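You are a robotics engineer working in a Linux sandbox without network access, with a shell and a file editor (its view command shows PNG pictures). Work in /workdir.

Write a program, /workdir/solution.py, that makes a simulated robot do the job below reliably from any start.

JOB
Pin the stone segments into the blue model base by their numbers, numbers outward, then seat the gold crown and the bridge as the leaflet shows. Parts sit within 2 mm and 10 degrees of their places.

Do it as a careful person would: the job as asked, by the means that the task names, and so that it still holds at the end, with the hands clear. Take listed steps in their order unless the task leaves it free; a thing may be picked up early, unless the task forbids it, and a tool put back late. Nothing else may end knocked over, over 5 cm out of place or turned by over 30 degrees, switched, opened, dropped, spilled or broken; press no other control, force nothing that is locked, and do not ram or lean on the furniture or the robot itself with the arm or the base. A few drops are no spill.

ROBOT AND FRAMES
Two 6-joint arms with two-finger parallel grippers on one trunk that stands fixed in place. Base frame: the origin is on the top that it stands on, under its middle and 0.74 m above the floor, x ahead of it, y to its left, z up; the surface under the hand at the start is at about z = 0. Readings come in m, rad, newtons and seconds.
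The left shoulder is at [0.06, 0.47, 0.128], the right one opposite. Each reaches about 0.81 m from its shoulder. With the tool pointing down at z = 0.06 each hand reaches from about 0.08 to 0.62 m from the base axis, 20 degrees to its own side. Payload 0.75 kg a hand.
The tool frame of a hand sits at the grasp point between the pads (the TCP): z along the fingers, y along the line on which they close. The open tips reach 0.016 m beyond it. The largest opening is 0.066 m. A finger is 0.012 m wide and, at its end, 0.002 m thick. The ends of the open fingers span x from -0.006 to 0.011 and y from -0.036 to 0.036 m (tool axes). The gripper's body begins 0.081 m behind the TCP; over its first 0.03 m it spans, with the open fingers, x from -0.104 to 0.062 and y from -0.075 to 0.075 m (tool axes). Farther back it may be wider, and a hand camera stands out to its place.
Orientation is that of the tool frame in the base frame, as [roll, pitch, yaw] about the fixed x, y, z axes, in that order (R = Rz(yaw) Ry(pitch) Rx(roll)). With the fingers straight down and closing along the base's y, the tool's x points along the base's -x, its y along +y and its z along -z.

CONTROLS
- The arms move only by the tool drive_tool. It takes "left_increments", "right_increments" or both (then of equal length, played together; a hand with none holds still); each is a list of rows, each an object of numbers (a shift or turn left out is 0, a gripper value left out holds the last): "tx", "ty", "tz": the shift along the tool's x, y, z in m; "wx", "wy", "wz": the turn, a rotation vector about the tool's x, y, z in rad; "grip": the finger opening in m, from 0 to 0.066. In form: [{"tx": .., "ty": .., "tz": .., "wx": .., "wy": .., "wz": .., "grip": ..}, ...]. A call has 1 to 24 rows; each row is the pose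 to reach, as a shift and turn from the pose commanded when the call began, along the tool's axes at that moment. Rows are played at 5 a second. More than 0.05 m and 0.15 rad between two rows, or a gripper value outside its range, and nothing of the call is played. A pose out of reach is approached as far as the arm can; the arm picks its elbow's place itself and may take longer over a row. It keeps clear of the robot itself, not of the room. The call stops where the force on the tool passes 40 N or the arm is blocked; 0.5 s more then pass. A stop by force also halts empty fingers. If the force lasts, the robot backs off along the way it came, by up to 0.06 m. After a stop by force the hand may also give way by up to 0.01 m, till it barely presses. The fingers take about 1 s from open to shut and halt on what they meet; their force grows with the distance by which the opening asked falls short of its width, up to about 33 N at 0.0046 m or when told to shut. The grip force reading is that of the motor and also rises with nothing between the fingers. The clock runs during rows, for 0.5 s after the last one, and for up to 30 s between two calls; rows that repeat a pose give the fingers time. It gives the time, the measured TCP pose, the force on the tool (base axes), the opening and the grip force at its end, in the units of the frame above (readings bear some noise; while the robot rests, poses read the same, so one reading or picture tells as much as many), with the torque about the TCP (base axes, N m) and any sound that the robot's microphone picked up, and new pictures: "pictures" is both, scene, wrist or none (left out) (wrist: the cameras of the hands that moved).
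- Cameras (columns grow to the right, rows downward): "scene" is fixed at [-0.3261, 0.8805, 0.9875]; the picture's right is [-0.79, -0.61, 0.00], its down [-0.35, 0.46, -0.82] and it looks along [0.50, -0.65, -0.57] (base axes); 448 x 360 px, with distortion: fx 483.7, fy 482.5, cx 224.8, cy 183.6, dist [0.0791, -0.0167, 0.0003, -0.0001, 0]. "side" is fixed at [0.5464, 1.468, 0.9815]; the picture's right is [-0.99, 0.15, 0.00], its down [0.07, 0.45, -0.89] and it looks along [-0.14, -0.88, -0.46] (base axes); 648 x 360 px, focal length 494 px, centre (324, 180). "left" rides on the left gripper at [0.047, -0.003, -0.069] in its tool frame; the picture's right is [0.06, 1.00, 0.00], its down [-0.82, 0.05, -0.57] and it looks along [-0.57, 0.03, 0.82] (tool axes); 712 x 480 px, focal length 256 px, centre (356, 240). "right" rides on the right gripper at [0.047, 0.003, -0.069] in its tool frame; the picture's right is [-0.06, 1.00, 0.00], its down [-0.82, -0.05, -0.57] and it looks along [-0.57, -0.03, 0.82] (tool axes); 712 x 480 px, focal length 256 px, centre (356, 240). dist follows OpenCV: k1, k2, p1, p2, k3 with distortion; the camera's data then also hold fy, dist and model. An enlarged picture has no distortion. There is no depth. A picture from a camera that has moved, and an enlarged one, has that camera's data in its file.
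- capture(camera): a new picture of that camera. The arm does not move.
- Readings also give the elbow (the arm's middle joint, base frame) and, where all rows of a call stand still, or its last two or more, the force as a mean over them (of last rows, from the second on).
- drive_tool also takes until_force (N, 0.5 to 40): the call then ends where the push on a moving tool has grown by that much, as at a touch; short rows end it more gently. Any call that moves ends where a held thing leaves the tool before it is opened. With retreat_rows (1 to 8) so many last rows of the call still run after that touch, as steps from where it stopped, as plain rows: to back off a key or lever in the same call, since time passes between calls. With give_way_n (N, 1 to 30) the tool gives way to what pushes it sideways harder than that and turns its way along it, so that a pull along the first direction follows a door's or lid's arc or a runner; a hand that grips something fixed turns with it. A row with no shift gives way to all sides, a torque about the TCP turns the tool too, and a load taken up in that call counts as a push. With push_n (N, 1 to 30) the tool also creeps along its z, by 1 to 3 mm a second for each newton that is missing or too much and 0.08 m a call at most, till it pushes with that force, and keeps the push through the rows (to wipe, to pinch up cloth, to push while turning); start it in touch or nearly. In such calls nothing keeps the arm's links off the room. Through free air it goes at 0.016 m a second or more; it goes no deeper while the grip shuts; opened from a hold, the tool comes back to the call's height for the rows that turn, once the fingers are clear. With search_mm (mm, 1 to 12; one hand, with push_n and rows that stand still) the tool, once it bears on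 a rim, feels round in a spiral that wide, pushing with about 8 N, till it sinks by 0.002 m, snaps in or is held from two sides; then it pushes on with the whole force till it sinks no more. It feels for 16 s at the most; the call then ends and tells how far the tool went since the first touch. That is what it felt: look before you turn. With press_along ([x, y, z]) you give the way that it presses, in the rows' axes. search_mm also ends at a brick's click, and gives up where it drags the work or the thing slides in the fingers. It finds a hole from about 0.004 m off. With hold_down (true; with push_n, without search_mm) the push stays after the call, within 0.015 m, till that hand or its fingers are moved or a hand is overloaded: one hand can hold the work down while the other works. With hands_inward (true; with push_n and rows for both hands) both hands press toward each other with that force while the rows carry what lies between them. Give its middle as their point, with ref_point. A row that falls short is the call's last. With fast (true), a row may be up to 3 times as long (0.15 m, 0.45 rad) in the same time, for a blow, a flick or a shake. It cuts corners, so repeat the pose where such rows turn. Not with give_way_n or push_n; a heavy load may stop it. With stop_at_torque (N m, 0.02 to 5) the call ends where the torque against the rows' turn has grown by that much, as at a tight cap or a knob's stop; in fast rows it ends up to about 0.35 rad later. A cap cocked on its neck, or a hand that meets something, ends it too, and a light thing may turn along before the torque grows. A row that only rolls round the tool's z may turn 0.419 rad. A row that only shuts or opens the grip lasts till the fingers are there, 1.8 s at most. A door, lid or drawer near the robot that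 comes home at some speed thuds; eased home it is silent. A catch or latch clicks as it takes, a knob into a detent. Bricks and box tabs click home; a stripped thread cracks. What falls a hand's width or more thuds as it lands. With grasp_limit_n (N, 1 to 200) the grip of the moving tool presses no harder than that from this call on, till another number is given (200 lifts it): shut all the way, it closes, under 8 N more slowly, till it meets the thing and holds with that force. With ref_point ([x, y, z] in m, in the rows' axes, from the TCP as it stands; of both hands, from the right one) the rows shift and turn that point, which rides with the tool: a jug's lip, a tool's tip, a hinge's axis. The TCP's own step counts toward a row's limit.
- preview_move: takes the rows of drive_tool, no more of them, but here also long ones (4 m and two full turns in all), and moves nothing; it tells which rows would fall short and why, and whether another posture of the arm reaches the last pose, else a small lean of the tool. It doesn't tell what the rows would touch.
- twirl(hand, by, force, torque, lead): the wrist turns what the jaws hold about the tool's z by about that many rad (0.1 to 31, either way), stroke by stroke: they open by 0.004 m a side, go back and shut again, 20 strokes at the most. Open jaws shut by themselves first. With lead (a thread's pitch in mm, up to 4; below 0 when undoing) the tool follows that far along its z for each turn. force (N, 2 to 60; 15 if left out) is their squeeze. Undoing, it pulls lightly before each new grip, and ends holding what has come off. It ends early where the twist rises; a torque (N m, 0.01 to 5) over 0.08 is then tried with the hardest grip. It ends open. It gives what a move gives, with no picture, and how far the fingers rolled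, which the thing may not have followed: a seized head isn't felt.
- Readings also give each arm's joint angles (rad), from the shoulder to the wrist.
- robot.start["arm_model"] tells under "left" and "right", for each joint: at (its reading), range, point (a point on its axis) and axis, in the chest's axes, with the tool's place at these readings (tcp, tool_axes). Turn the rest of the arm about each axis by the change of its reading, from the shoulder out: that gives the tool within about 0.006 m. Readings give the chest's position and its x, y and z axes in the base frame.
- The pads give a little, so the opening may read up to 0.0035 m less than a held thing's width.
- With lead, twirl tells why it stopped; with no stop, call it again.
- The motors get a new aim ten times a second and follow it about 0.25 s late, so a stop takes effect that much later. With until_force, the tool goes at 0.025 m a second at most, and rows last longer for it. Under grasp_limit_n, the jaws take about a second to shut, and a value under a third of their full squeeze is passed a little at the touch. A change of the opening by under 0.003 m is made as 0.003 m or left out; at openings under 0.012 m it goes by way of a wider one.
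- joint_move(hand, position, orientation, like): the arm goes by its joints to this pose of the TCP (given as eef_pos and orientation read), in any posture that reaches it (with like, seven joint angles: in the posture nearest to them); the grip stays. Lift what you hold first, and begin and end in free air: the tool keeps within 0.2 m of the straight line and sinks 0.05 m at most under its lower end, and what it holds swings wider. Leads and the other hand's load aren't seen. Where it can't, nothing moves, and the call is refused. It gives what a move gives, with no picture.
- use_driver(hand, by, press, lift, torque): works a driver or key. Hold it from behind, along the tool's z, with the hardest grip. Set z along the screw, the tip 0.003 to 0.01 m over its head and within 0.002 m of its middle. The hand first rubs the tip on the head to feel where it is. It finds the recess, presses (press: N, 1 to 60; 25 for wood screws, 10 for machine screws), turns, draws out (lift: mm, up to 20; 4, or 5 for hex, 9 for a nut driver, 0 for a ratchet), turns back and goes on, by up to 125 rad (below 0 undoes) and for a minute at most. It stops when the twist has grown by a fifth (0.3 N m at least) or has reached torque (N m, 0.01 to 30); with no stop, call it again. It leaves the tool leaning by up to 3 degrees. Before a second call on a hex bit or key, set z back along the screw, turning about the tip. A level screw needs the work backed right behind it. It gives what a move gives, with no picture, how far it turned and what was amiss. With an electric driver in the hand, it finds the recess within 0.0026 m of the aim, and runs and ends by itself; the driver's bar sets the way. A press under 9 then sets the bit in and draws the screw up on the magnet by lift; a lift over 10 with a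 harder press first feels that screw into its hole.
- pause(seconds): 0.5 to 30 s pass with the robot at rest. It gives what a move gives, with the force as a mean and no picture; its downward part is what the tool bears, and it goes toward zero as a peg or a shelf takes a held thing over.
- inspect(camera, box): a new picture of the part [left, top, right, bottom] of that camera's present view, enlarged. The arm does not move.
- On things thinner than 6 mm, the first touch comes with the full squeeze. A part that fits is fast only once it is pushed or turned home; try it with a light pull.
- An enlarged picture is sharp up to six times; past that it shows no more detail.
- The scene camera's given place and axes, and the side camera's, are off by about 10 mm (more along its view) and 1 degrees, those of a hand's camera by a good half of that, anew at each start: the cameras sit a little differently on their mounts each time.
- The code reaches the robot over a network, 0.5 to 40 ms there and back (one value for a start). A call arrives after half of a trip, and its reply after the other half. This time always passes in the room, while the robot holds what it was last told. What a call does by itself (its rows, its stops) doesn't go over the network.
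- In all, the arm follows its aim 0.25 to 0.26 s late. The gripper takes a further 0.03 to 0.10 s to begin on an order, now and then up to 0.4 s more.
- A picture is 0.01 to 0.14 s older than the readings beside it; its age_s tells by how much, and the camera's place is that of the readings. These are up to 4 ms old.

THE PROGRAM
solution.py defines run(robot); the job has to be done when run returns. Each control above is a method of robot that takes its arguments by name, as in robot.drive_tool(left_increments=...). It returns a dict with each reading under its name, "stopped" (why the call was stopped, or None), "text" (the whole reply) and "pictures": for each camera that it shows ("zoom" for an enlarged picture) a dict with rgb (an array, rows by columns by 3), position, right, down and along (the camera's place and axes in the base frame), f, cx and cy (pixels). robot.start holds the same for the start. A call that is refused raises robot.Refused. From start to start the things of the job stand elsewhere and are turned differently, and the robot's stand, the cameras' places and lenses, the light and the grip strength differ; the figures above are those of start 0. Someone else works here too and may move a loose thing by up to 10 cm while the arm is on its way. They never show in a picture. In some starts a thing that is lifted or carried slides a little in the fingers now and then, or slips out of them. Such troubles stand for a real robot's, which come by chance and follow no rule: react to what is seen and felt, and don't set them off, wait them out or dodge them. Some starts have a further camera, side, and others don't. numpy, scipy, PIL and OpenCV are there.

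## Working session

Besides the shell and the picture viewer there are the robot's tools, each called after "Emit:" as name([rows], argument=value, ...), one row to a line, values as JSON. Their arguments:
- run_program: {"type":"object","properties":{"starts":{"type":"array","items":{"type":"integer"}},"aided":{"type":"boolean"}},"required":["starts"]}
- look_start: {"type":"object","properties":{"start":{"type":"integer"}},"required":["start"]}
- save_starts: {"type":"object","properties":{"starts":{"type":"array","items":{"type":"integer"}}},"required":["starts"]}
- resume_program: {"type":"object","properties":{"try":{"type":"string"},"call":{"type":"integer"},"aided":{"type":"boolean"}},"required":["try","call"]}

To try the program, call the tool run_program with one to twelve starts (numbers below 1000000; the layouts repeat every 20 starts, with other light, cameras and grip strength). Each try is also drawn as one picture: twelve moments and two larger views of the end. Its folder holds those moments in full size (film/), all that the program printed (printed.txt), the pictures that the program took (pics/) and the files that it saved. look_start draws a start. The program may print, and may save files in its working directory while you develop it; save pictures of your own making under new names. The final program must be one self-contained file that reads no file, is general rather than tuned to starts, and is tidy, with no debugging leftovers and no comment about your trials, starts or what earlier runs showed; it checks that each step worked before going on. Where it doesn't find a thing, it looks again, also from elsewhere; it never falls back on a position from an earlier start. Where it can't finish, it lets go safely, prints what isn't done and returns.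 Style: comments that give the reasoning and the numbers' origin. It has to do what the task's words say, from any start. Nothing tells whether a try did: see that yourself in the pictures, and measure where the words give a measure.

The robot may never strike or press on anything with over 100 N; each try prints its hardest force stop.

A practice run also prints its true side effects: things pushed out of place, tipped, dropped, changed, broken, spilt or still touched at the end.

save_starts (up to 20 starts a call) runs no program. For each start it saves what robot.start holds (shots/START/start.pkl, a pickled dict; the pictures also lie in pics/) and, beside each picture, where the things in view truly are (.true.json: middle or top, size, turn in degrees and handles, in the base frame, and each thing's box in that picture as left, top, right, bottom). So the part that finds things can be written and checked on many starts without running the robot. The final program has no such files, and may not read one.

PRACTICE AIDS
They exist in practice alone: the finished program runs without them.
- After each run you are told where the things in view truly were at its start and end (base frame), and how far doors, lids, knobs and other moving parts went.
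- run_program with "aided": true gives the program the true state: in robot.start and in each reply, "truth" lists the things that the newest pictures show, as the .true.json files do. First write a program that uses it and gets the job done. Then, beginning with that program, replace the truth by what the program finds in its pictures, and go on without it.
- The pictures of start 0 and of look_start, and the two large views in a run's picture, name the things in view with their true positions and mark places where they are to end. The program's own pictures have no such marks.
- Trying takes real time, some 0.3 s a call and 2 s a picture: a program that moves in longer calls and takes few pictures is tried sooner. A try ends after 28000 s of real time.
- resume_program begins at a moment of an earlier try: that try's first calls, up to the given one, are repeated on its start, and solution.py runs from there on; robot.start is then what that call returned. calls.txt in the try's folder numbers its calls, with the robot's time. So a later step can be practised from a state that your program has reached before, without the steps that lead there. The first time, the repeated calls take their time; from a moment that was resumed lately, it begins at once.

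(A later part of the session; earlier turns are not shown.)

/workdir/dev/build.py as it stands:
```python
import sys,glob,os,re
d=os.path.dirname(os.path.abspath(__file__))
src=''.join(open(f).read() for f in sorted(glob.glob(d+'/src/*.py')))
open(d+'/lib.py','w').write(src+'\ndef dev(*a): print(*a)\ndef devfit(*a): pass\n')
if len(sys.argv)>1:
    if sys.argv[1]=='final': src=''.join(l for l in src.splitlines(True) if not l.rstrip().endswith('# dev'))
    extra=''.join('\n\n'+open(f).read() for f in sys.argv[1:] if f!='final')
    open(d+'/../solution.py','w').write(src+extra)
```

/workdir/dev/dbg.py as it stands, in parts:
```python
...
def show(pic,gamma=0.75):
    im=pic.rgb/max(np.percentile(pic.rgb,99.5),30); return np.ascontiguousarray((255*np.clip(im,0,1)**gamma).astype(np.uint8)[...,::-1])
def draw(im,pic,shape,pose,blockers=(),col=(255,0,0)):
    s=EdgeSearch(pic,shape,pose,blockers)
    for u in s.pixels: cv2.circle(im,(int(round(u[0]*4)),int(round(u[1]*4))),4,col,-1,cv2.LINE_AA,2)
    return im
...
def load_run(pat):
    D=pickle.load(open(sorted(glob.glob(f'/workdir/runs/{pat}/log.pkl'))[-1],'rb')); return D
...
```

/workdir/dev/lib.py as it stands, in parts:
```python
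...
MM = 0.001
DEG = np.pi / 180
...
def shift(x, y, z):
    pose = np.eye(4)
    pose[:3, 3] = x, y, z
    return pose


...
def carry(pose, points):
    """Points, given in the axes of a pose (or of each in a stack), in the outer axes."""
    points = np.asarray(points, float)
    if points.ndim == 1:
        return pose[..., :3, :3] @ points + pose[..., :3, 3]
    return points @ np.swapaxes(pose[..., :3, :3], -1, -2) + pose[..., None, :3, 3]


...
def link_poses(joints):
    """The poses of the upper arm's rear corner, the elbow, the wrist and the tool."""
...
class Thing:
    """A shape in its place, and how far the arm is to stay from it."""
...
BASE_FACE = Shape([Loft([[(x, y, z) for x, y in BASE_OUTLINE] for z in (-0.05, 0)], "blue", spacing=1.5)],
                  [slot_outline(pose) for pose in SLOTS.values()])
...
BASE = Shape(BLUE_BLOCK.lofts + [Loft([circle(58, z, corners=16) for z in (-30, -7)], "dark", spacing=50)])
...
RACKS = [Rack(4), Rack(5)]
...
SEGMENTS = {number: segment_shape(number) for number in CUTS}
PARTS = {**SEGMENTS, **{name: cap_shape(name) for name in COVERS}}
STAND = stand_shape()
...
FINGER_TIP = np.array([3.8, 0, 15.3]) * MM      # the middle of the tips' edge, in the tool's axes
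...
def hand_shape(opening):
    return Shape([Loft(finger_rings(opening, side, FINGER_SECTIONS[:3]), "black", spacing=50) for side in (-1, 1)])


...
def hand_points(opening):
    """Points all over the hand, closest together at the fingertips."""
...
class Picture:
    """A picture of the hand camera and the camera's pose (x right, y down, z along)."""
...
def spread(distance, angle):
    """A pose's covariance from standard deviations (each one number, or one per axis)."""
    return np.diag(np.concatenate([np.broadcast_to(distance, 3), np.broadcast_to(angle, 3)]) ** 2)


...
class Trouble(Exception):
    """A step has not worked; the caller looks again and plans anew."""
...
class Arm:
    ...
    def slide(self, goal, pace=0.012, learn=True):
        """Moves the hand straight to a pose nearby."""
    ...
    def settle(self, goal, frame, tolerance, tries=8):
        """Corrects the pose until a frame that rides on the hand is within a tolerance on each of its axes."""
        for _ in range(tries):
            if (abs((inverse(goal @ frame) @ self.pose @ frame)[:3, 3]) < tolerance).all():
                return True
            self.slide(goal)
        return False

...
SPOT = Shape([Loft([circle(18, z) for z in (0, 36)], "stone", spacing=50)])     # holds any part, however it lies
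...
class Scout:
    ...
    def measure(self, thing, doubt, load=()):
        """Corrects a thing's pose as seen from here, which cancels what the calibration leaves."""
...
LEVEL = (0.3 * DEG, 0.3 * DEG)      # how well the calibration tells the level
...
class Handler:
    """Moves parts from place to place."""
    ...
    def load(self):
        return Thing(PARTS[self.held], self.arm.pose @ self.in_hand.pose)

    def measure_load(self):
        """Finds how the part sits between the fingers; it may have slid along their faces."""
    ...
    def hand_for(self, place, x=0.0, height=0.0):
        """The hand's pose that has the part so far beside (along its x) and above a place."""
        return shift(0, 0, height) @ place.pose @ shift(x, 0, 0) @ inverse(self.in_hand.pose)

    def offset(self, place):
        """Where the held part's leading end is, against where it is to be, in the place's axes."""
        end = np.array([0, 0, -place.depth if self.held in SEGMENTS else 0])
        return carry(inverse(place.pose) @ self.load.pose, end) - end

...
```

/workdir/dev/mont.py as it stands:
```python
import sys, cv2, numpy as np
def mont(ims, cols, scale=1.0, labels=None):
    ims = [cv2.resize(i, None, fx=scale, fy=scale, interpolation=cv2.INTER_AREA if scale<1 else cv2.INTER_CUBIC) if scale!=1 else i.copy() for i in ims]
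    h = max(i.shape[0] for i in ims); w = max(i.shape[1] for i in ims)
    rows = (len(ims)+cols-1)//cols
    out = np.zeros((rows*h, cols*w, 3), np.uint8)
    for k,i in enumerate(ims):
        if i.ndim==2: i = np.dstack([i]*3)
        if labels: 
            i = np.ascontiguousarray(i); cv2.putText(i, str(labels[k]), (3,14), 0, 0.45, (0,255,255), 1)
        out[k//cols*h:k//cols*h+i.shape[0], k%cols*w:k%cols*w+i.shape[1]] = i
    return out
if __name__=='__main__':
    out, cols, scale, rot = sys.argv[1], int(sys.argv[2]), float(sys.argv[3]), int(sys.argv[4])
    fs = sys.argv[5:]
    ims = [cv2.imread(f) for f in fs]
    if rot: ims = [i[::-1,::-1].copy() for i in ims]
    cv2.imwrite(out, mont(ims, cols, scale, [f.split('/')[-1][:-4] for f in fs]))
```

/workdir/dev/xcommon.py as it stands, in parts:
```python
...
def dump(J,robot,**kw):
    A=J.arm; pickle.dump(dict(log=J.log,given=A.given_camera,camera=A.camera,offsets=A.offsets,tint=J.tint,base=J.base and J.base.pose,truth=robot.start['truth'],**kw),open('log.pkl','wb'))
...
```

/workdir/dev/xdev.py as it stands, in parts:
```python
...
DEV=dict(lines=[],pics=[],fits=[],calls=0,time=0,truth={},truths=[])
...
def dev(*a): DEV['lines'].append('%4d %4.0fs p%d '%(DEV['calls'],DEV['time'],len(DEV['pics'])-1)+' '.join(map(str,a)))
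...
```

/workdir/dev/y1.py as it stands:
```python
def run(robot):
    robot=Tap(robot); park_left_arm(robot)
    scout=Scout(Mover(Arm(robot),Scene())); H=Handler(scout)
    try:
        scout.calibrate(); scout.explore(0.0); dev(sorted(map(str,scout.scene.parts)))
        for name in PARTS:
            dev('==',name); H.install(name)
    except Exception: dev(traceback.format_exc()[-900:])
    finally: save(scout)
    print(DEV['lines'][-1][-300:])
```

```bash
cd /workdir/dev; cat > vw.py <<'E'
"""python3 vw.py RUN cols scale pic... : pictures of a run with the fits drawn (prefix r = raw)."""
from dbg import *
import sys
def shape_of(n,opening=0.02):
    return {**PARTS,'base':BASE_FACE,'BASE':BASE,'rack0':RACKS[0],'rack1':RACKS[1],'stand':STAND,'spot':SPOT}.get(n) or hand_shape(round(opening,3))
def picture(D,i):
    l=dict(D['pics'][i]); l['rgb']=cv2.imdecode(l['jpg'],1); p=Picture(l,l['pose']); p.reading,p.opening,p.hand=l['reading'],l['opening'],l['hand']; return p
def blockers_of(f,p): return [Thing(shape_of(n,p.opening),T) for n,T in f['blockers']]
if __name__=='__main__':
    D=load_run(sys.argv[1]); ims=[]; labels=[]
    for a in sys.argv[4:]:
        i=int(a.lstrip('r')); p=picture(D,i); im=show(p)
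        if a[0]!='r':
            for f in D['fits']:
                if f['pic']==i: draw(im,p,shape_of(f['shape']),f['fit'][0],blockers_of(f,p))
        ims.append(im); labels.append(i)
    cv2.imwrite('/tmp/m.png',mont(ims,int(sys.argv[2]),float(sys.argv[3]),labels))
E
python3 vw.py 018_start0 2 0.9 41 42 57 58
```

```text
(no output)
```

View /tmp/m.png

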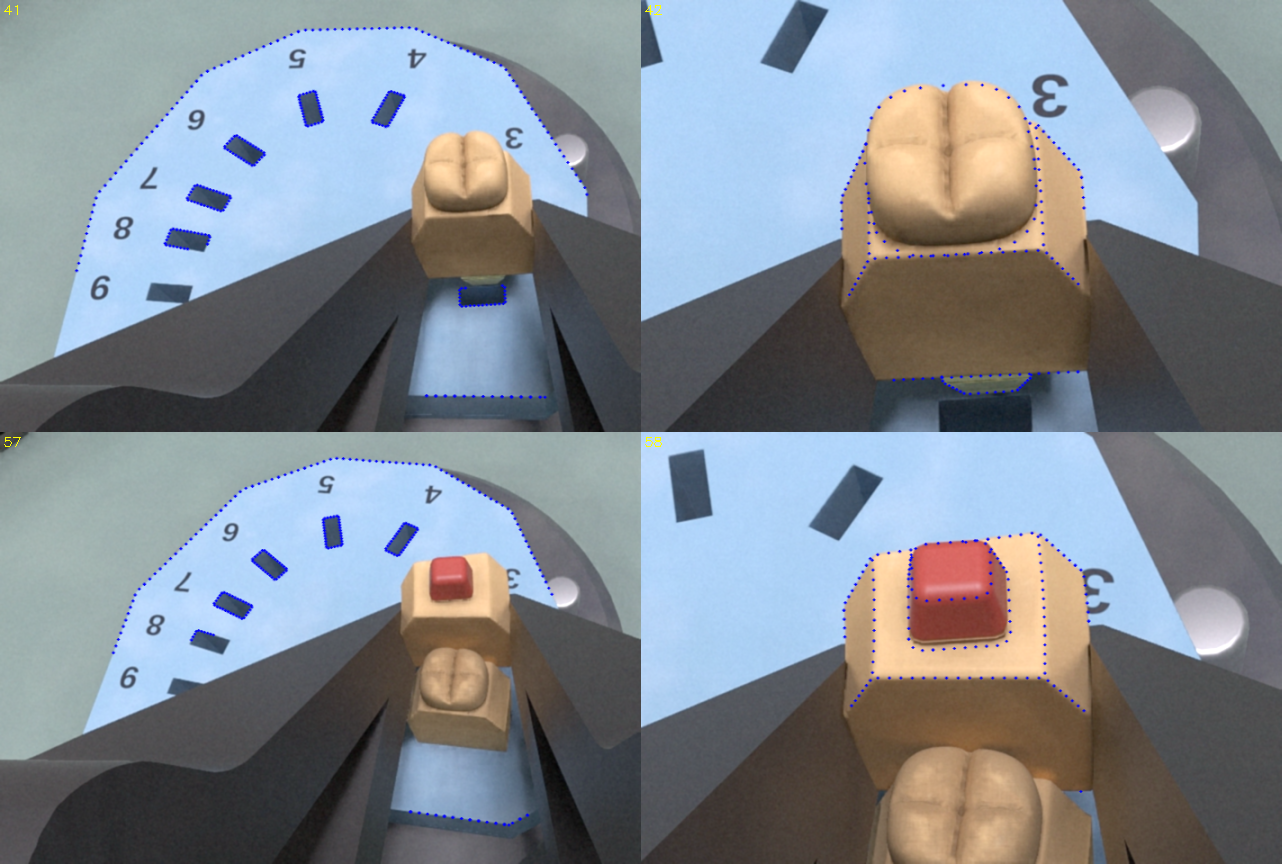

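```bash
cd /workdir/dev; cat >> xdev.py <<'E'
import io, base64, zlib
def known_objects():
    K={('s',k):v for k,v in [*PARTS.items(),('base',BASE_FACE),('BASE',BASE),('rack0',RACKS[0]),('rack1',RACKS[1]),('stand',STAND),('spot',SPOT)]}
    K.update({('c',c.__name__):c for c in (Scout,Handler,Mover,Arm,Scene,Part,Thing,Fit,Shape,Loft,Place,Picture)}); 
    if 'Job' in globals(): K['c','Job']=Job
    return K
def snapshot(obj,tag):
    ids={id(v):k for k,v in known_objects().items()}
    class P(pickle.Pickler):
        def persistent_id(s,o):
            if isinstance(o,Tap): return ('robot',0)
            if isinstance(o,ConvexHull): return ('none',0)
            if isinstance(o,np.ndarray) and o.dtype==np.uint8 and o.size>100000: return ('img',o.shape)
            return ids.get(id(o))
    b=io.BytesIO(); P(b).dump(obj); DEV.setdefault('snaps',{})[DEV['calls']]=(tag,zlib.compress(b.getvalue())); dev('SNAP',tag)
def restore(text,robot):
    K=known_objects()
    class U(pickle.Unpickler):
        def persistent_load(s,k): return robot if k[0]=='robot' else None if k[0]=='none' else np.zeros(k[1],np.uint8) if k[0]=='img' else K[k]
    return U(io.BytesIO(zlib.decompress(base64.b64decode(text)))).load()
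_follow=Arm.follow
def follow(self,path,pace=0.04,learn=True,**k):
    r0,a0,l0=self.reading,self.aim,self.learnt.copy(); s=_follow(self,path,pace,learn,**k)
    DEV.setdefault('moves',[]).append(dict(call=DEV['calls'],start=r0,aim0=a0,path=np.asarray(path)-self.offsets,end=self.reading,aim=self.aim,learnt=l0,learn=learn,pace=pace,stopped=s,force=self.reply['right_ft_force'],grip=self.grip)); return s
Arm.follow=follow
E
cat > snap.py <<'E'
"""python3 snap.py RUN CALL -> snapdata.py"""
import pickle,sys,base64,glob
D=pickle.load(open(glob.glob(f'/workdir/runs/{sys.argv[1]}/log.pkl')[0],'rb'))
if len(sys.argv)<3: print({k:v[0] for k,v in D['snaps'].items()})
else: open('snapdata.py','w').write('SNAP=%r\nSNAP_CALL=%s\n'%(base64.b64encode(D['snaps'][int(sys.argv[2])][1]).decode(),sys.argv[2]))
E
cat > y2.py <<'E'
def insert(self, place, aside):
    arm, depth = self.arm, place.depth
    end = shift(0, 0, -depth if self.held in SEGMENTS else 0)
    snapshot((self,place),'insert %s'%self.held)
    arm.slide(self.hand_for(place, aside, depth + 7 * MM))
    self.scout.measure(place.holder, spread(0.6 * MM, (*LEVEL, 0.5 * DEG)), [self.load]); self.measure_load()
    tol=np.array([0.4, 0.7, 0.9]) * MM
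    for k in range(3):
        arm.settle(self.hand_for(place, aside, depth + 7 * MM), self.in_hand.pose @ end, tol); a=self.offset(place)
        arm.slide(self.hand_for(place, aside, depth + 1.7 * MM), learn=k>0); dev('  free',(a/MM).round(1),(self.offset(place)/MM).round(1))
    for x in (0,0.7,-0.7,1.4,-1.4,0,0.7,-0.7,1.4):
        arm.settle(self.hand_for(place, x*MM, depth + 1.8 * MM), self.in_hand.pose @ end, tol); a=self.offset(place)
        arm.slide(self.hand_for(place, x*MM, depth - 3.5 * MM), learn=False)
        dev("  in", x,(a/MM).round(1),(self.offset(place) / MM).round(1), arm.reply["right_ft_force"])
        if self.offset(place)[2] < depth - 1.5 * MM:
            arm.slide(self.hand_for(place, x*MM/2, place.slack - 1 * MM), learn=False)
            dev("  down", (self.offset(place) / MM).round(1), arm.reply["right_ft_force"])
            self.measure_load()
            dev("  seen", (self.offset(place) / MM).round(1))
            if self.offset(place)[2] < max(depth - 5 * MM, 1.5 * MM): return
        arm.slide(self.hand_for(place, 0, depth + 2.5 * MM))
    raise Trouble("it does not go in")
Handler.insert=insert
E
python3 build.py xdev.py y2.py y1.py
```

```text
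(no output)
```

Emit:
run_program(starts=[0,1], aided=true)

```text
start 0: the program ran to its end; ended at 319 s after 181 calls; force stops 0; side effects: dm die2 is still touched; picture: runs/019_start0/film.png
truly, at the start (base frame, m): blue model base middle [0.337, -0.216, 0.015], turned 28.0 degrees; molar segment middle [0.186, -0.31, 0.004], turned 135.0 degrees; crown die middle [0.149, -0.121, 0.005], turned -75.0 degrees; three-tooth segment middle [0.143, 0.006, 0.018], turned -173.0 degrees; left incisor segment middle [0.226, -0.14, 0.018], turned 178.0 degrees; right incisor segment middle [0.224, -0.262, 0.018], turned -103.0 degrees; canine segment middle [0.359, -0.405, 0.018], turned -76.0 degrees; premolar die middle [0.282, 0.071, 0.003], turned -34.0 degrees; gap segment middle [0.412, -0.336, 0.005], turned 123.0 degrees; bridge die middle [0.226, 0.036, 0.005], turned 141.0 degrees; porcelain bridge middle [0.365, -0.029, 0.026], turned -91.0 degrees; incisal pin middle [0.44, 0.512, 0.049], turned -90.0 degrees; green upper model middle [0.343, 0.505, 0.014], turned -90.0 degrees; post rack middle [0.439, 0.56, 0.012], turned -90.0 degrees; leaflet middle [0.608, 0.375, 0.133], turned -90.0 degrees; articulator frame middle [0.307, 0.375, 0.011], turned -90.0 degrees
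truly, at the end (base frame, m): blue model base middle [0.337, -0.216, 0.015], turned 28.0 degrees; molar segment middle [0.306, -0.214, 0.036], turned -59.0 degrees; crown die middle [0.313, -0.223, 0.046], turned -51.0 degrees; three-tooth segment middle [0.143, 0.006, 0.018], turned -173.0 degrees; right incisor segment middle [0.224, -0.262, 0.018], turned -103.0 degrees; canine segment middle [0.359, -0.405, 0.018], turned -76.0 degrees; premolar die middle [0.282, 0.071, 0.003], turned -34.0 degrees; gap segment middle [0.412, -0.336, 0.005], turned 123.0 degrees; bridge die middle [0.226, 0.036, 0.005], turned 141.0 degrees; porcelain bridge middle [0.365, -0.029, 0.026], turned -91.0 degrees; die rack middle [0.269, -0.035, 0.009], turned -90.0 degrees; die rack middle [0.269, -0.395, 0.009], turned -90.0 degrees; crown stand middle [0.365, -0.007, 0.013], turned -91.0 degrees; incisal pin middle [0.44, 0.512, 0.049], turned -90.0 degrees; green upper model middle [0.343, 0.505, 0.014], turned -90.0 degrees; leaflet middle [0.583, -0.122, 0.133], turned -97.0 degrees
le "solution.py", line 2069, in install
    self.put(place)
    ~~~~~~~~^^^^^^^
  File "solution.py", line 2027, in put
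    self.insert(place, aside)
    ~~~~~~~~~~~^^^^^^^^^^^^^^
  File "solution.py", line 2156, in insert
    raise Trouble("it does not go in")
<run_path>.Trouble: it does not go in

start 1: the program ran to its end; ended at 214 s after 88 calls; force stops 0; side effects: none; picture: runs/019_start1/film.png
truly, at the start (base frame, m): blue model base middle [0.31, -0.181, 0.015], turned -90.0 degrees; molar segment middle [0.186, -0.358, 0.004], turned -98.0 degrees; crown die middle [0.377, -0.39, 0.005], turned -29.0 degrees; three-tooth segment middle [0.129, -0.013, 0.018], turned -119.0 degrees; left incisor segment middle [0.214, -0.184, 0.018], turned -83.0 degrees; right incisor segment middle [0.159, -0.252, 0.018], turned -80.0 degrees; canine segment middle [0.197, -0.458, 0.018], turned 8.0 degrees; premolar die middle [0.312, -0.09, 0.003], turned -8.0 degrees; gap segment middle [0.189, -0.305, 0.005], turned -70.0 degrees; bridge die middle [0.199, -0.045, 0.005], turned 159.0 degrees; porcelain bridge middle [0.373, -0.072, 0.026], turned -81.0 degrees; incisal pin middle [0.44, 0.512, 0.049], turned -90.0 degrees; green upper model middle [0.343, 0.505, 0.014], turned -90.0 degrees; post rack middle [0.439, 0.56, 0.012], turned -90.0 degrees; die rack middle [0.269, -0.395, 0.009], turned -90.0 degrees; articulator frame middle [0.307, 0.375, 0.011], turned -90.0 degrees
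truly, at the end (base frame, m): blue model base middle [0.31, -0.181, 0.015], turned -90.0 degrees; molar segment middle [0.26, -0.458, 0.022], turned 114.0 degrees; crown die middle [0.377, -0.39, 0.005], turned -29.0 degrees; three-tooth segment middle [0.129, -0.013, 0.018], turned -119.0 degrees; left incisor segment middle [0.214, -0.184, 0.018], turned -83.0 degrees; right incisor segment middle [0.159, -0.252, 0.018], turned -80.0 degrees; canine segment middle [0.197, -0.458, 0.018], turned 8.0 degrees; premolar die middle [0.312, -0.09, 0.003], turned -8.0 degrees; gap segment middle [0.189, -0.305, 0.005], turned -70.0 degrees; bridge die middle [0.199, -0.045, 0.005], turned 159.0 degrees; porcelain bridge middle [0.373, -0.072, 0.026], turned -81.0 degrees; die rack middle [0.269, -0.395, 0.009], turned -90.0 degrees; incisal pin middle [0.44, 0.512, 0.049], turned -90.0 degrees; green upper model middle [0.343, 0.505, 0.014], turned -90.0 degrees; post rack middle [0.439, 0.56, 0.012], turned -90.0 degrees; articulator frame middle [0.307, 0.375, 0.011], turned -90.0 degrees
over.travel(self.hand_for(place, aside, HOVER))
    ~~~~~~~~~~~~~~~~~^^^^^^^^^^^^^^^^^^^^^^^^^^^^^^^^^^^^
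  File "solution.py", line 994, in travel
    raise Trouble(stopped)
<run_path>.Trouble: stopped in row 20 (right hand): the held thing left the tool; the commanded pose is now the measured one
```

```bash
cd /workdir; for s in 0 1; do grep -v -e "  fit" -e " view" -e SNAP runs/019_start$s/dev.txt | cut -c1-150; done
```

```text
  19   29s p8 calibrated [0.6 1.1 1.1 1.1 1.1 1. ]
  29   42s p13 survey 2 1 10 8 3 -0.578
  31   47s p14 stand 0.79 [310, -485] [('crown', np.float64(0.81), 83), ('bridge', np.float64(0.92), 227)]
  69  164s p32 ['1', '2', '3', '4', '5', '6', '7', '8', '9', 'bridge', 'crown']
  69  164s p32 == 1
  69  164s p32  plan 1 cost 4.1 tilt 89 w 16 to table
  78  182s p33  grip 15.0 of 16.2 19.1
  80  184s p34  plan 1 cost 4.0 tilt 89 w 15 to table
  87  194s p36   left (2.2 0.2 0.1 | -0.6 -1.1 -0.5)
  87  194s p36  plan 1 cost 0.7 tilt 47 w 16 to base
  94  204s p37  grip 15.0 of 16.2 19.5
  96  206s p38  plan 1 cost 0.4 tilt 48 w 15 to base
 108  220s p42   free [-0.9 -0.5 18.6] [-0.6 -0.6 14.1]
 110  224s p42   free [-1.  -0.1 17.7] [-0.7 -0.6 13.8]
 112  226s p42   free [-1.3  0.5 18. ] [-0.8  0.1 13.8]
 114  229s p42   in 0 [-0.3 -0.1 13.5] [-0.4  0.5  7.9] [-0.4, -3.2, -0.1]
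 115  231s p42   down [-0.   0.   2.7] [-0.2, -1.3, 0.3]
 116  231s p43   seen [0.  0.  2.7]
 119  234s p44   left (0.6 0.0 -0.1 | -0.3 0.0 -0.1)
 119  234s p44 == 2
 119  234s p44  plan 2 cost 3.2 tilt 54 w 16 to base
 132  253s p45  grip 15.2 of 16.2 19.1
 134  255s p46  plan 2 cost 3.8 tilt 55 w 15 to base
 143  266s p50   free [-0.8  0.1 17.9] [-1.5  1.4 13.2]
 146  270s p50   free [-1.3  0.6 17.7] [-0.9  0.3 13.3]
 148  273s p50   free [-1.2  0.3 17.4] [-0.8 -0.1 13.5]
 151  277s p50   in 0 [-0.2 -0.2 12.7] [-0.9 -0.4  9.9] [0.5, -2.6, 1.2]
 155  283s p50   in 0.7 [ 0.9 -0.  12. ] [-0.1 -0.1  9.9] [-0.4, -4.6, 1.4]
 158  287s p50   in -0.7 [-0.3  0.3 12.5] [-0.8 -0.4 10.2] [-0.3, -2.4, 2.2]
 161  292s p50   in 1.4 [ 1.5 -0.1 12.6] [ 0.6 -0.4 10.7] [-1.4, -3.9, 1.6]
 165  297s p50   in -1.4 [-1.5  0.  12.5] [-1.4 -0.2 11.4] [0.7, 0.2, 3.4]
 169  303s p50   in 0 [ 0.4  0.2 12.9] [-0.8 -0.5  9.8] [-0.3, -4.2, 0.8]
 172  307s p50   in 0.7 [ 0.7  0.2 13.5] [ 0.2 -0.1 10.4] [-0.7, -1.8, 3.8]
 176  312s p50   in -0.7 [-0.2 -0.1 12.9] [-0.6 -0.5 10.1] [-2.2, -0.1, 2.2]
 180  318s p50   in 1.4 [ 1.5  0.3 13.2] [ 0.4 -0.7 10.6] [-0.9, -1.9, 3.5]
 181  319s p50 Traceback (most recent call last):
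  File "solution.py", line 2166, in run
    dev('==',name); H.install(name)
                    ~~~~~~~~~^^^^^^
  File "solution.py", line 2069, in install
    self.put(place)
    ~~~~~~~~^^^^^^^
  File "solution.py", line 2027, in put
    self.insert(place, aside)
    ~~~~~~~~~~~^^^^^^^^^^^^^^
  File "solution.py", line 2156, in insert
    raise Trouble("it does not go in")
<run_path>.Trouble: it does not go in

  19   30s p8 calibrated [0.5 1.  1.6 1.2 0.9 0.9]
  29   43s p13 survey 2 1 10 3 3 -0.578
  31   48s p14 stand 0.8 [227, -533] [('crown', np.float64(0.8), 103), ('bridge', np.float64(0.87), 124)]
  72  188s p33 ['1', '2', '3', '4', '5', '6', '7', '8', '9', 'bridge', 'crown']
  72  188s p33 == 1
  72  188s p33  plan 1 cost 4.2 tilt 48 w 16 to rack
  85  208s p34  grip 15.2 of 16.2 17.7
  87  209s p35  plan 1 cost 3.6 tilt 49 w 15 to rack
  88  214s p35 STOP [ 0.69  0.07  2.36 -0.69  1.42  2.56] [ 0.69  0.08  2.36 -0.69  1.43  2.56] ["right joints allow a turn about the tool's z of: [0.
  88  214s p35 Traceback (most recent call last):
  File "solution.py", line 2166, in run
    dev('==',name); H.install(name)
                    ~~~~~~~~~^^^^^^
  File "solution.py", line 2069, in install
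    self.put(place)
    ~~~~~~~~^^^^^^^
  File "solution.py", line 2019, in put
    self.mover.travel(self.hand_for(place, aside, HOVER))
    ~~~~~~~~~~~~~~~~~^^^^^^^^^^^^^^^^^^^^^^^^^^^^^^^^^^^^
  File "solution.py", line 994, in travel
    raise Trouble(stopped)
<run_path>.Trouble: stopped in row 20 (right hand): the held thing left the tool; the commanded pose is now the measured one
```

```bash
cd /workdir/dev; cat > mv.py <<'E'
from dbg import *
import sys
D=load_run(sys.argv[1]); a,b=int(sys.argv[2]),int(sys.argv[3])
np.set_printoptions(precision=1,suppress=True,linewidth=220)
tip=lambda q: carry(link_poses(q+D['offsets'])[3],FINGER_TIP)*1000
for m in D['moves']:
    if a<=m['call']<=b:
        g=m['path'][-1]
        print(m['call'],'step',tip(g)-tip(m['start']),'err',tip(m['end'])-tip(g),'z %.1f'%tip(m['end'])[2],'dq',(g-m['start'])*1000,'eq',(m['end']-g)*1000,'F',m['force'])
E
python3 mv.py 019_start1 73 86; python3 mv.py 019_start0 120 133; grep -A3 "^  7[0-9]" ../runs/019_start1/dev.txt | tail -8 | cut -c1-700
```

```text
74 step [  60.6 -332.4  -12.2] err [4.1 3.7 2.4] z 38.0 dq [-1111.7  -325.4   792.9   452.9   181.1 -1443.3] eq [  4.3 -10.3 -10.2   6.   -2.   -0.9] F [0.2, 0.7, 1.4]
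76 step [ -4.1  -4.3 -28.2] err [3.4 1.9 1.5] z 11.2 dq [  2.9  91.   22.8  -9.4 -83.3 -19.6] eq [ 0.7 -6.8 -7.7  2.  -0.  -4.1] F [1.1, 1.0, -1.2]
77 step [-3.5 -2.1 -5.5] err [1.1 0.8 0.9] z 6.6 dq [ -1.3  19.   10.   -1.3 -13.8  -0.7] eq [ 1.9 -5.8 -1.6  0.3 -0.8  1.1] F [0.2, -0.1, -0.8]
78 step [-1.1 -0.8 -0.9] err [1.4 0.5 0.7] z 6.4 dq [-1.9  5.8  1.6 -0.3  0.8 -1.1] eq [-6.1 -2.1 -1.8  4.5  0.7 -4.1] F [1.5, 1.0, 3.9]
79 step [-1.4 -0.5 -0.7] err [1.4 0.4 0.7] z 6.4 dq [ 6.1  2.1  1.8 -4.5 -0.7  4.1] eq [-5.6 -2.2 -1.9  4.   0.7 -6.6] F [0.8, -0.8, 2.9]
80 step [-1.4 -0.4 -0.7] err [1.4 0.4 0.7] z 6.4 dq [ 5.6  2.2  1.9 -4.  -0.7  6.6] eq [-5.3 -1.9 -2.2  3.7  1.  -4.7] F [2.6, -0.4, 6.5]
81 step [-1.4 -0.4 -0.7] err [1.4 0.5 0.7] z 6.4 dq [ 5.3  1.9  2.2 -3.7 -1.   4.7] eq [-4.8 -1.7 -2.4  3.7  1.1 -3.6] F [3.5, -1.8, 5.1]
82 step [-1.4 -0.5 -0.7] err [1.4 0.5 0.7] z 6.4 dq [ 4.8  1.7  2.4 -3.7 -1.1  3.6] eq [-3.5 -2.4 -2.3  2.6  0.5  3.8] F [3.4, -1.7, 5.5]
83 step [-1.4 -0.5 -0.7] err [1.4 0.5 0.6] z 6.4 dq [ 3.5  2.4  2.3 -2.6 -0.5 -3.8] eq [-2.3 -2.2 -2.7  1.6  0.8  1.9] F [5.5, -1.1, 6.1]
84 step [-1.4 -0.5 -0.6] err [1.2 0.5 0.7] z 6.4 dq [ 2.3  2.2  2.7 -1.6 -0.8 -1.9] eq [-0.3 -3.7 -2.2 -0.   0.2  2.8] F [8.1, 0.4, 5.9]
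86 step [ 0.2  1.7 30. ] err [-4.3 -0.5 -1.3] z 35.0 dq [  5.1 -87.2 -22.6  -3.4 104.2  35.4] eq [10.5  2.4  9.2 -2.2 -1.9 -3.6] F [0.7, -0.8, 0.4]
121 step [-158.1   95.2  -29.9] err [-0.2  0.8 -0.4] z 35.0 dq [  -75.4    49.4   -99.3  1028.7   -17.8 -1637.5] eq [ 3.4 -2.7  2.2 -3.1 -7.7  2.7] F [-1.0, -0.8, -0.7]
123 step [  0.7  -2.8 -25.5] err [0.9 0.9 0.5] z 10.0 dq [ -7.6  49.9  20.3   5.4 -47.7 -27.6] eq [ 2.5 -0.4 -4.8 -6.2  0.  -1.2] F [-0.3, 1.9, -0.8]
124 step [-0.8 -1.2 -4.5] err [0.3 0.6 1. ] z 6.5 dq [-3.   7.3  8.4  6.5 -9.6 -3.3] eq [-0.3 -4.2  1.5  0.9 -3.3 -2.8] F [-0.5, -1.7, -0.6]
125 step [-0.3 -0.6 -1. ] err [0.4 0.4 1.1] z 6.6 dq [ 0.3  4.2 -1.5 -0.9  3.3  2.8] eq [ 0.4  0.1 -4.7 -1.9  5.1 -0.1] F [-0.3, -0.6, 2.2]
126 step [-0.4 -0.4 -1.1] err [0.3 0.5 1. ] z 6.5 dq [-0.4 -0.1  4.7  1.9 -5.1  0.1] eq [-1.5 -0.7 -2.1  2.3  2.6 -0.5] F [0.0, 0.8, 2.9]
127 step [-0.3 -0.5 -1. ] err [0.4 0.4 1. ] z 6.5 dq [ 1.5  0.7  2.1 -2.3 -2.6  0.5] eq [-1.8 -0.8 -1.9  2.1  2.6 -0.8] F [-1.3, 0.3, 2.3]
128 step [-0.4 -0.4 -1. ] err [0.4 0.4 1. ] z 6.5 dq [ 1.8  0.8  1.9 -2.1 -2.6  0.8] eq [-1.1 -1.5 -1.4  0.9  1.5  1. ] F [-1.7, -1.2, 2.1]
129 step [-0.4 -0.4 -1. ] err [0.4 0.4 1. ] z 6.5 dq [ 1.1  1.5  1.4 -0.9 -1.5 -1. ] eq [-2.3 -1.4 -0.8  3.1  1.5 -0.6] F [-0.6, -2.4, 3.6]
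130 step [-0.4 -0.4 -1. ] err [0.4 0.4 1. ] z 6.5 dq [ 2.3  1.4  0.8 -3.1 -1.5  0.6] eq [-1.5 -2.5 -0.   1.7 -0.1 -2.7] F [0.5, 1.6, 4.0]
131 step [-0.4 -0.4 -1. ] err [0.3 0.5 1. ] z 6.5 dq [ 1.5  2.5  0.  -1.7  0.1  2.7] eq [-1.  -1.9 -0.9  1.5  0.7 -0.6] F [0.7, 0.1, 6.7]
133 step [-0.6  2.3 29.9] err [-0.7 -0.6 -2.8] z 33.4 dq [  3.6 -48.8 -31.9  -0.7  73.4  33.8] eq [ 2.7  5.2  2.3 -3.  -3.7 -2.5] F [-1.1, -1.7, 0.1]
  72  188s p33  view 3 [0.98 0.87] 999 True
  72  188s p33 ['1', '2', '3', '4', '5', '6', '7', '8', '9', 'bridge', 'crown']
  72  188s p33 == 1
  72  188s p33  plan 1 cost 4.2 tilt 48 w 16 to rack
  75  194s p34     fit 1 m0.97 n254 (0.2 -0.4 0.1 | 0.6 -0.0 -0.6)
  85  208s p34  grip 15.2 of 16.2 17.7
  87  209s p35     fit 1 m0.93 n165 (0.6 -0.1 0.6 | -0.7 -0.9 0.9)
  87  209s p35  plan 1 cost 3.6 tilt 49 w 15 to rack
```

```bash
cd /workdir/dev; cat > /tmp/a.py <<'E'
import sys; sys.path.insert(0,'/workdir/dev')
from dbg import *
for run,pic,call in (('019_start1',34,84),('019_start0',45,131)):
    D=load_run(run); f=[f for f in D['fits'] if f['pic']==pic][0]; low=carry(f['fit'][0],PARTS[f['shape']].corners)[:,2].min()
    m=[m for m in D['moves'] if m['call']==call][0]; H=link_poses(m['end']+D['offsets'])[3]
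    P=carry(H,hand_points(0.025)); i=P[:,2].argsort()[:3]
    print(run,'part low %.1f'%(low*1000),'down in tool',-H[2,:3],'lowest',(P[i,2]*1000),hand_points(0.025)[i]*1000)
    b=P[240:]; print(' body', b[:,2].min()*1000)
    print(' parts low',[round(carry(T,c)[:,2].min()*1000,1) for n,T,c in D['things'] if n in PARTS])
E
python3 /tmp/a.py; python3 vw.py 019_start1 2 0.9 34 35
```

```text
019_start1 part low 0.2 down in tool [-0.662  0.055  0.748] lowest [2.318 2.361 2.405] [[-1.26 14.06 15.3 ]
 [-1.26 13.28 15.3 ]
 [-1.26 12.5  15.3 ]]
 body 18.300024383170424
 parts low [np.float64(22.4), np.float64(23.1), np.float64(-0.1), np.float64(0.3), np.float64(-0.3), np.float64(0.4), np.float64(0.3), np.float64(-0.0), np.float64(0.4), np.float64(1.2)]
019_start0 part low 0.7 down in tool [ 0.576 -0.077  0.814] lowest [2.493 2.553 2.613] [[  8.86 -14.06  15.3 ]
 [  8.86 -13.28  15.3 ]
 [  8.86 -12.5   15.3 ]]
 body 35.123582255749355
 parts low [np.float64(23.0), np.float64(23.2), np.float64(0.0), np.float64(-0.8), np.float64(0.1), np.float64(0.5), np.float64(0.8), np.float64(1.3), np.float64(1.9), np.float64(19.3)]
```

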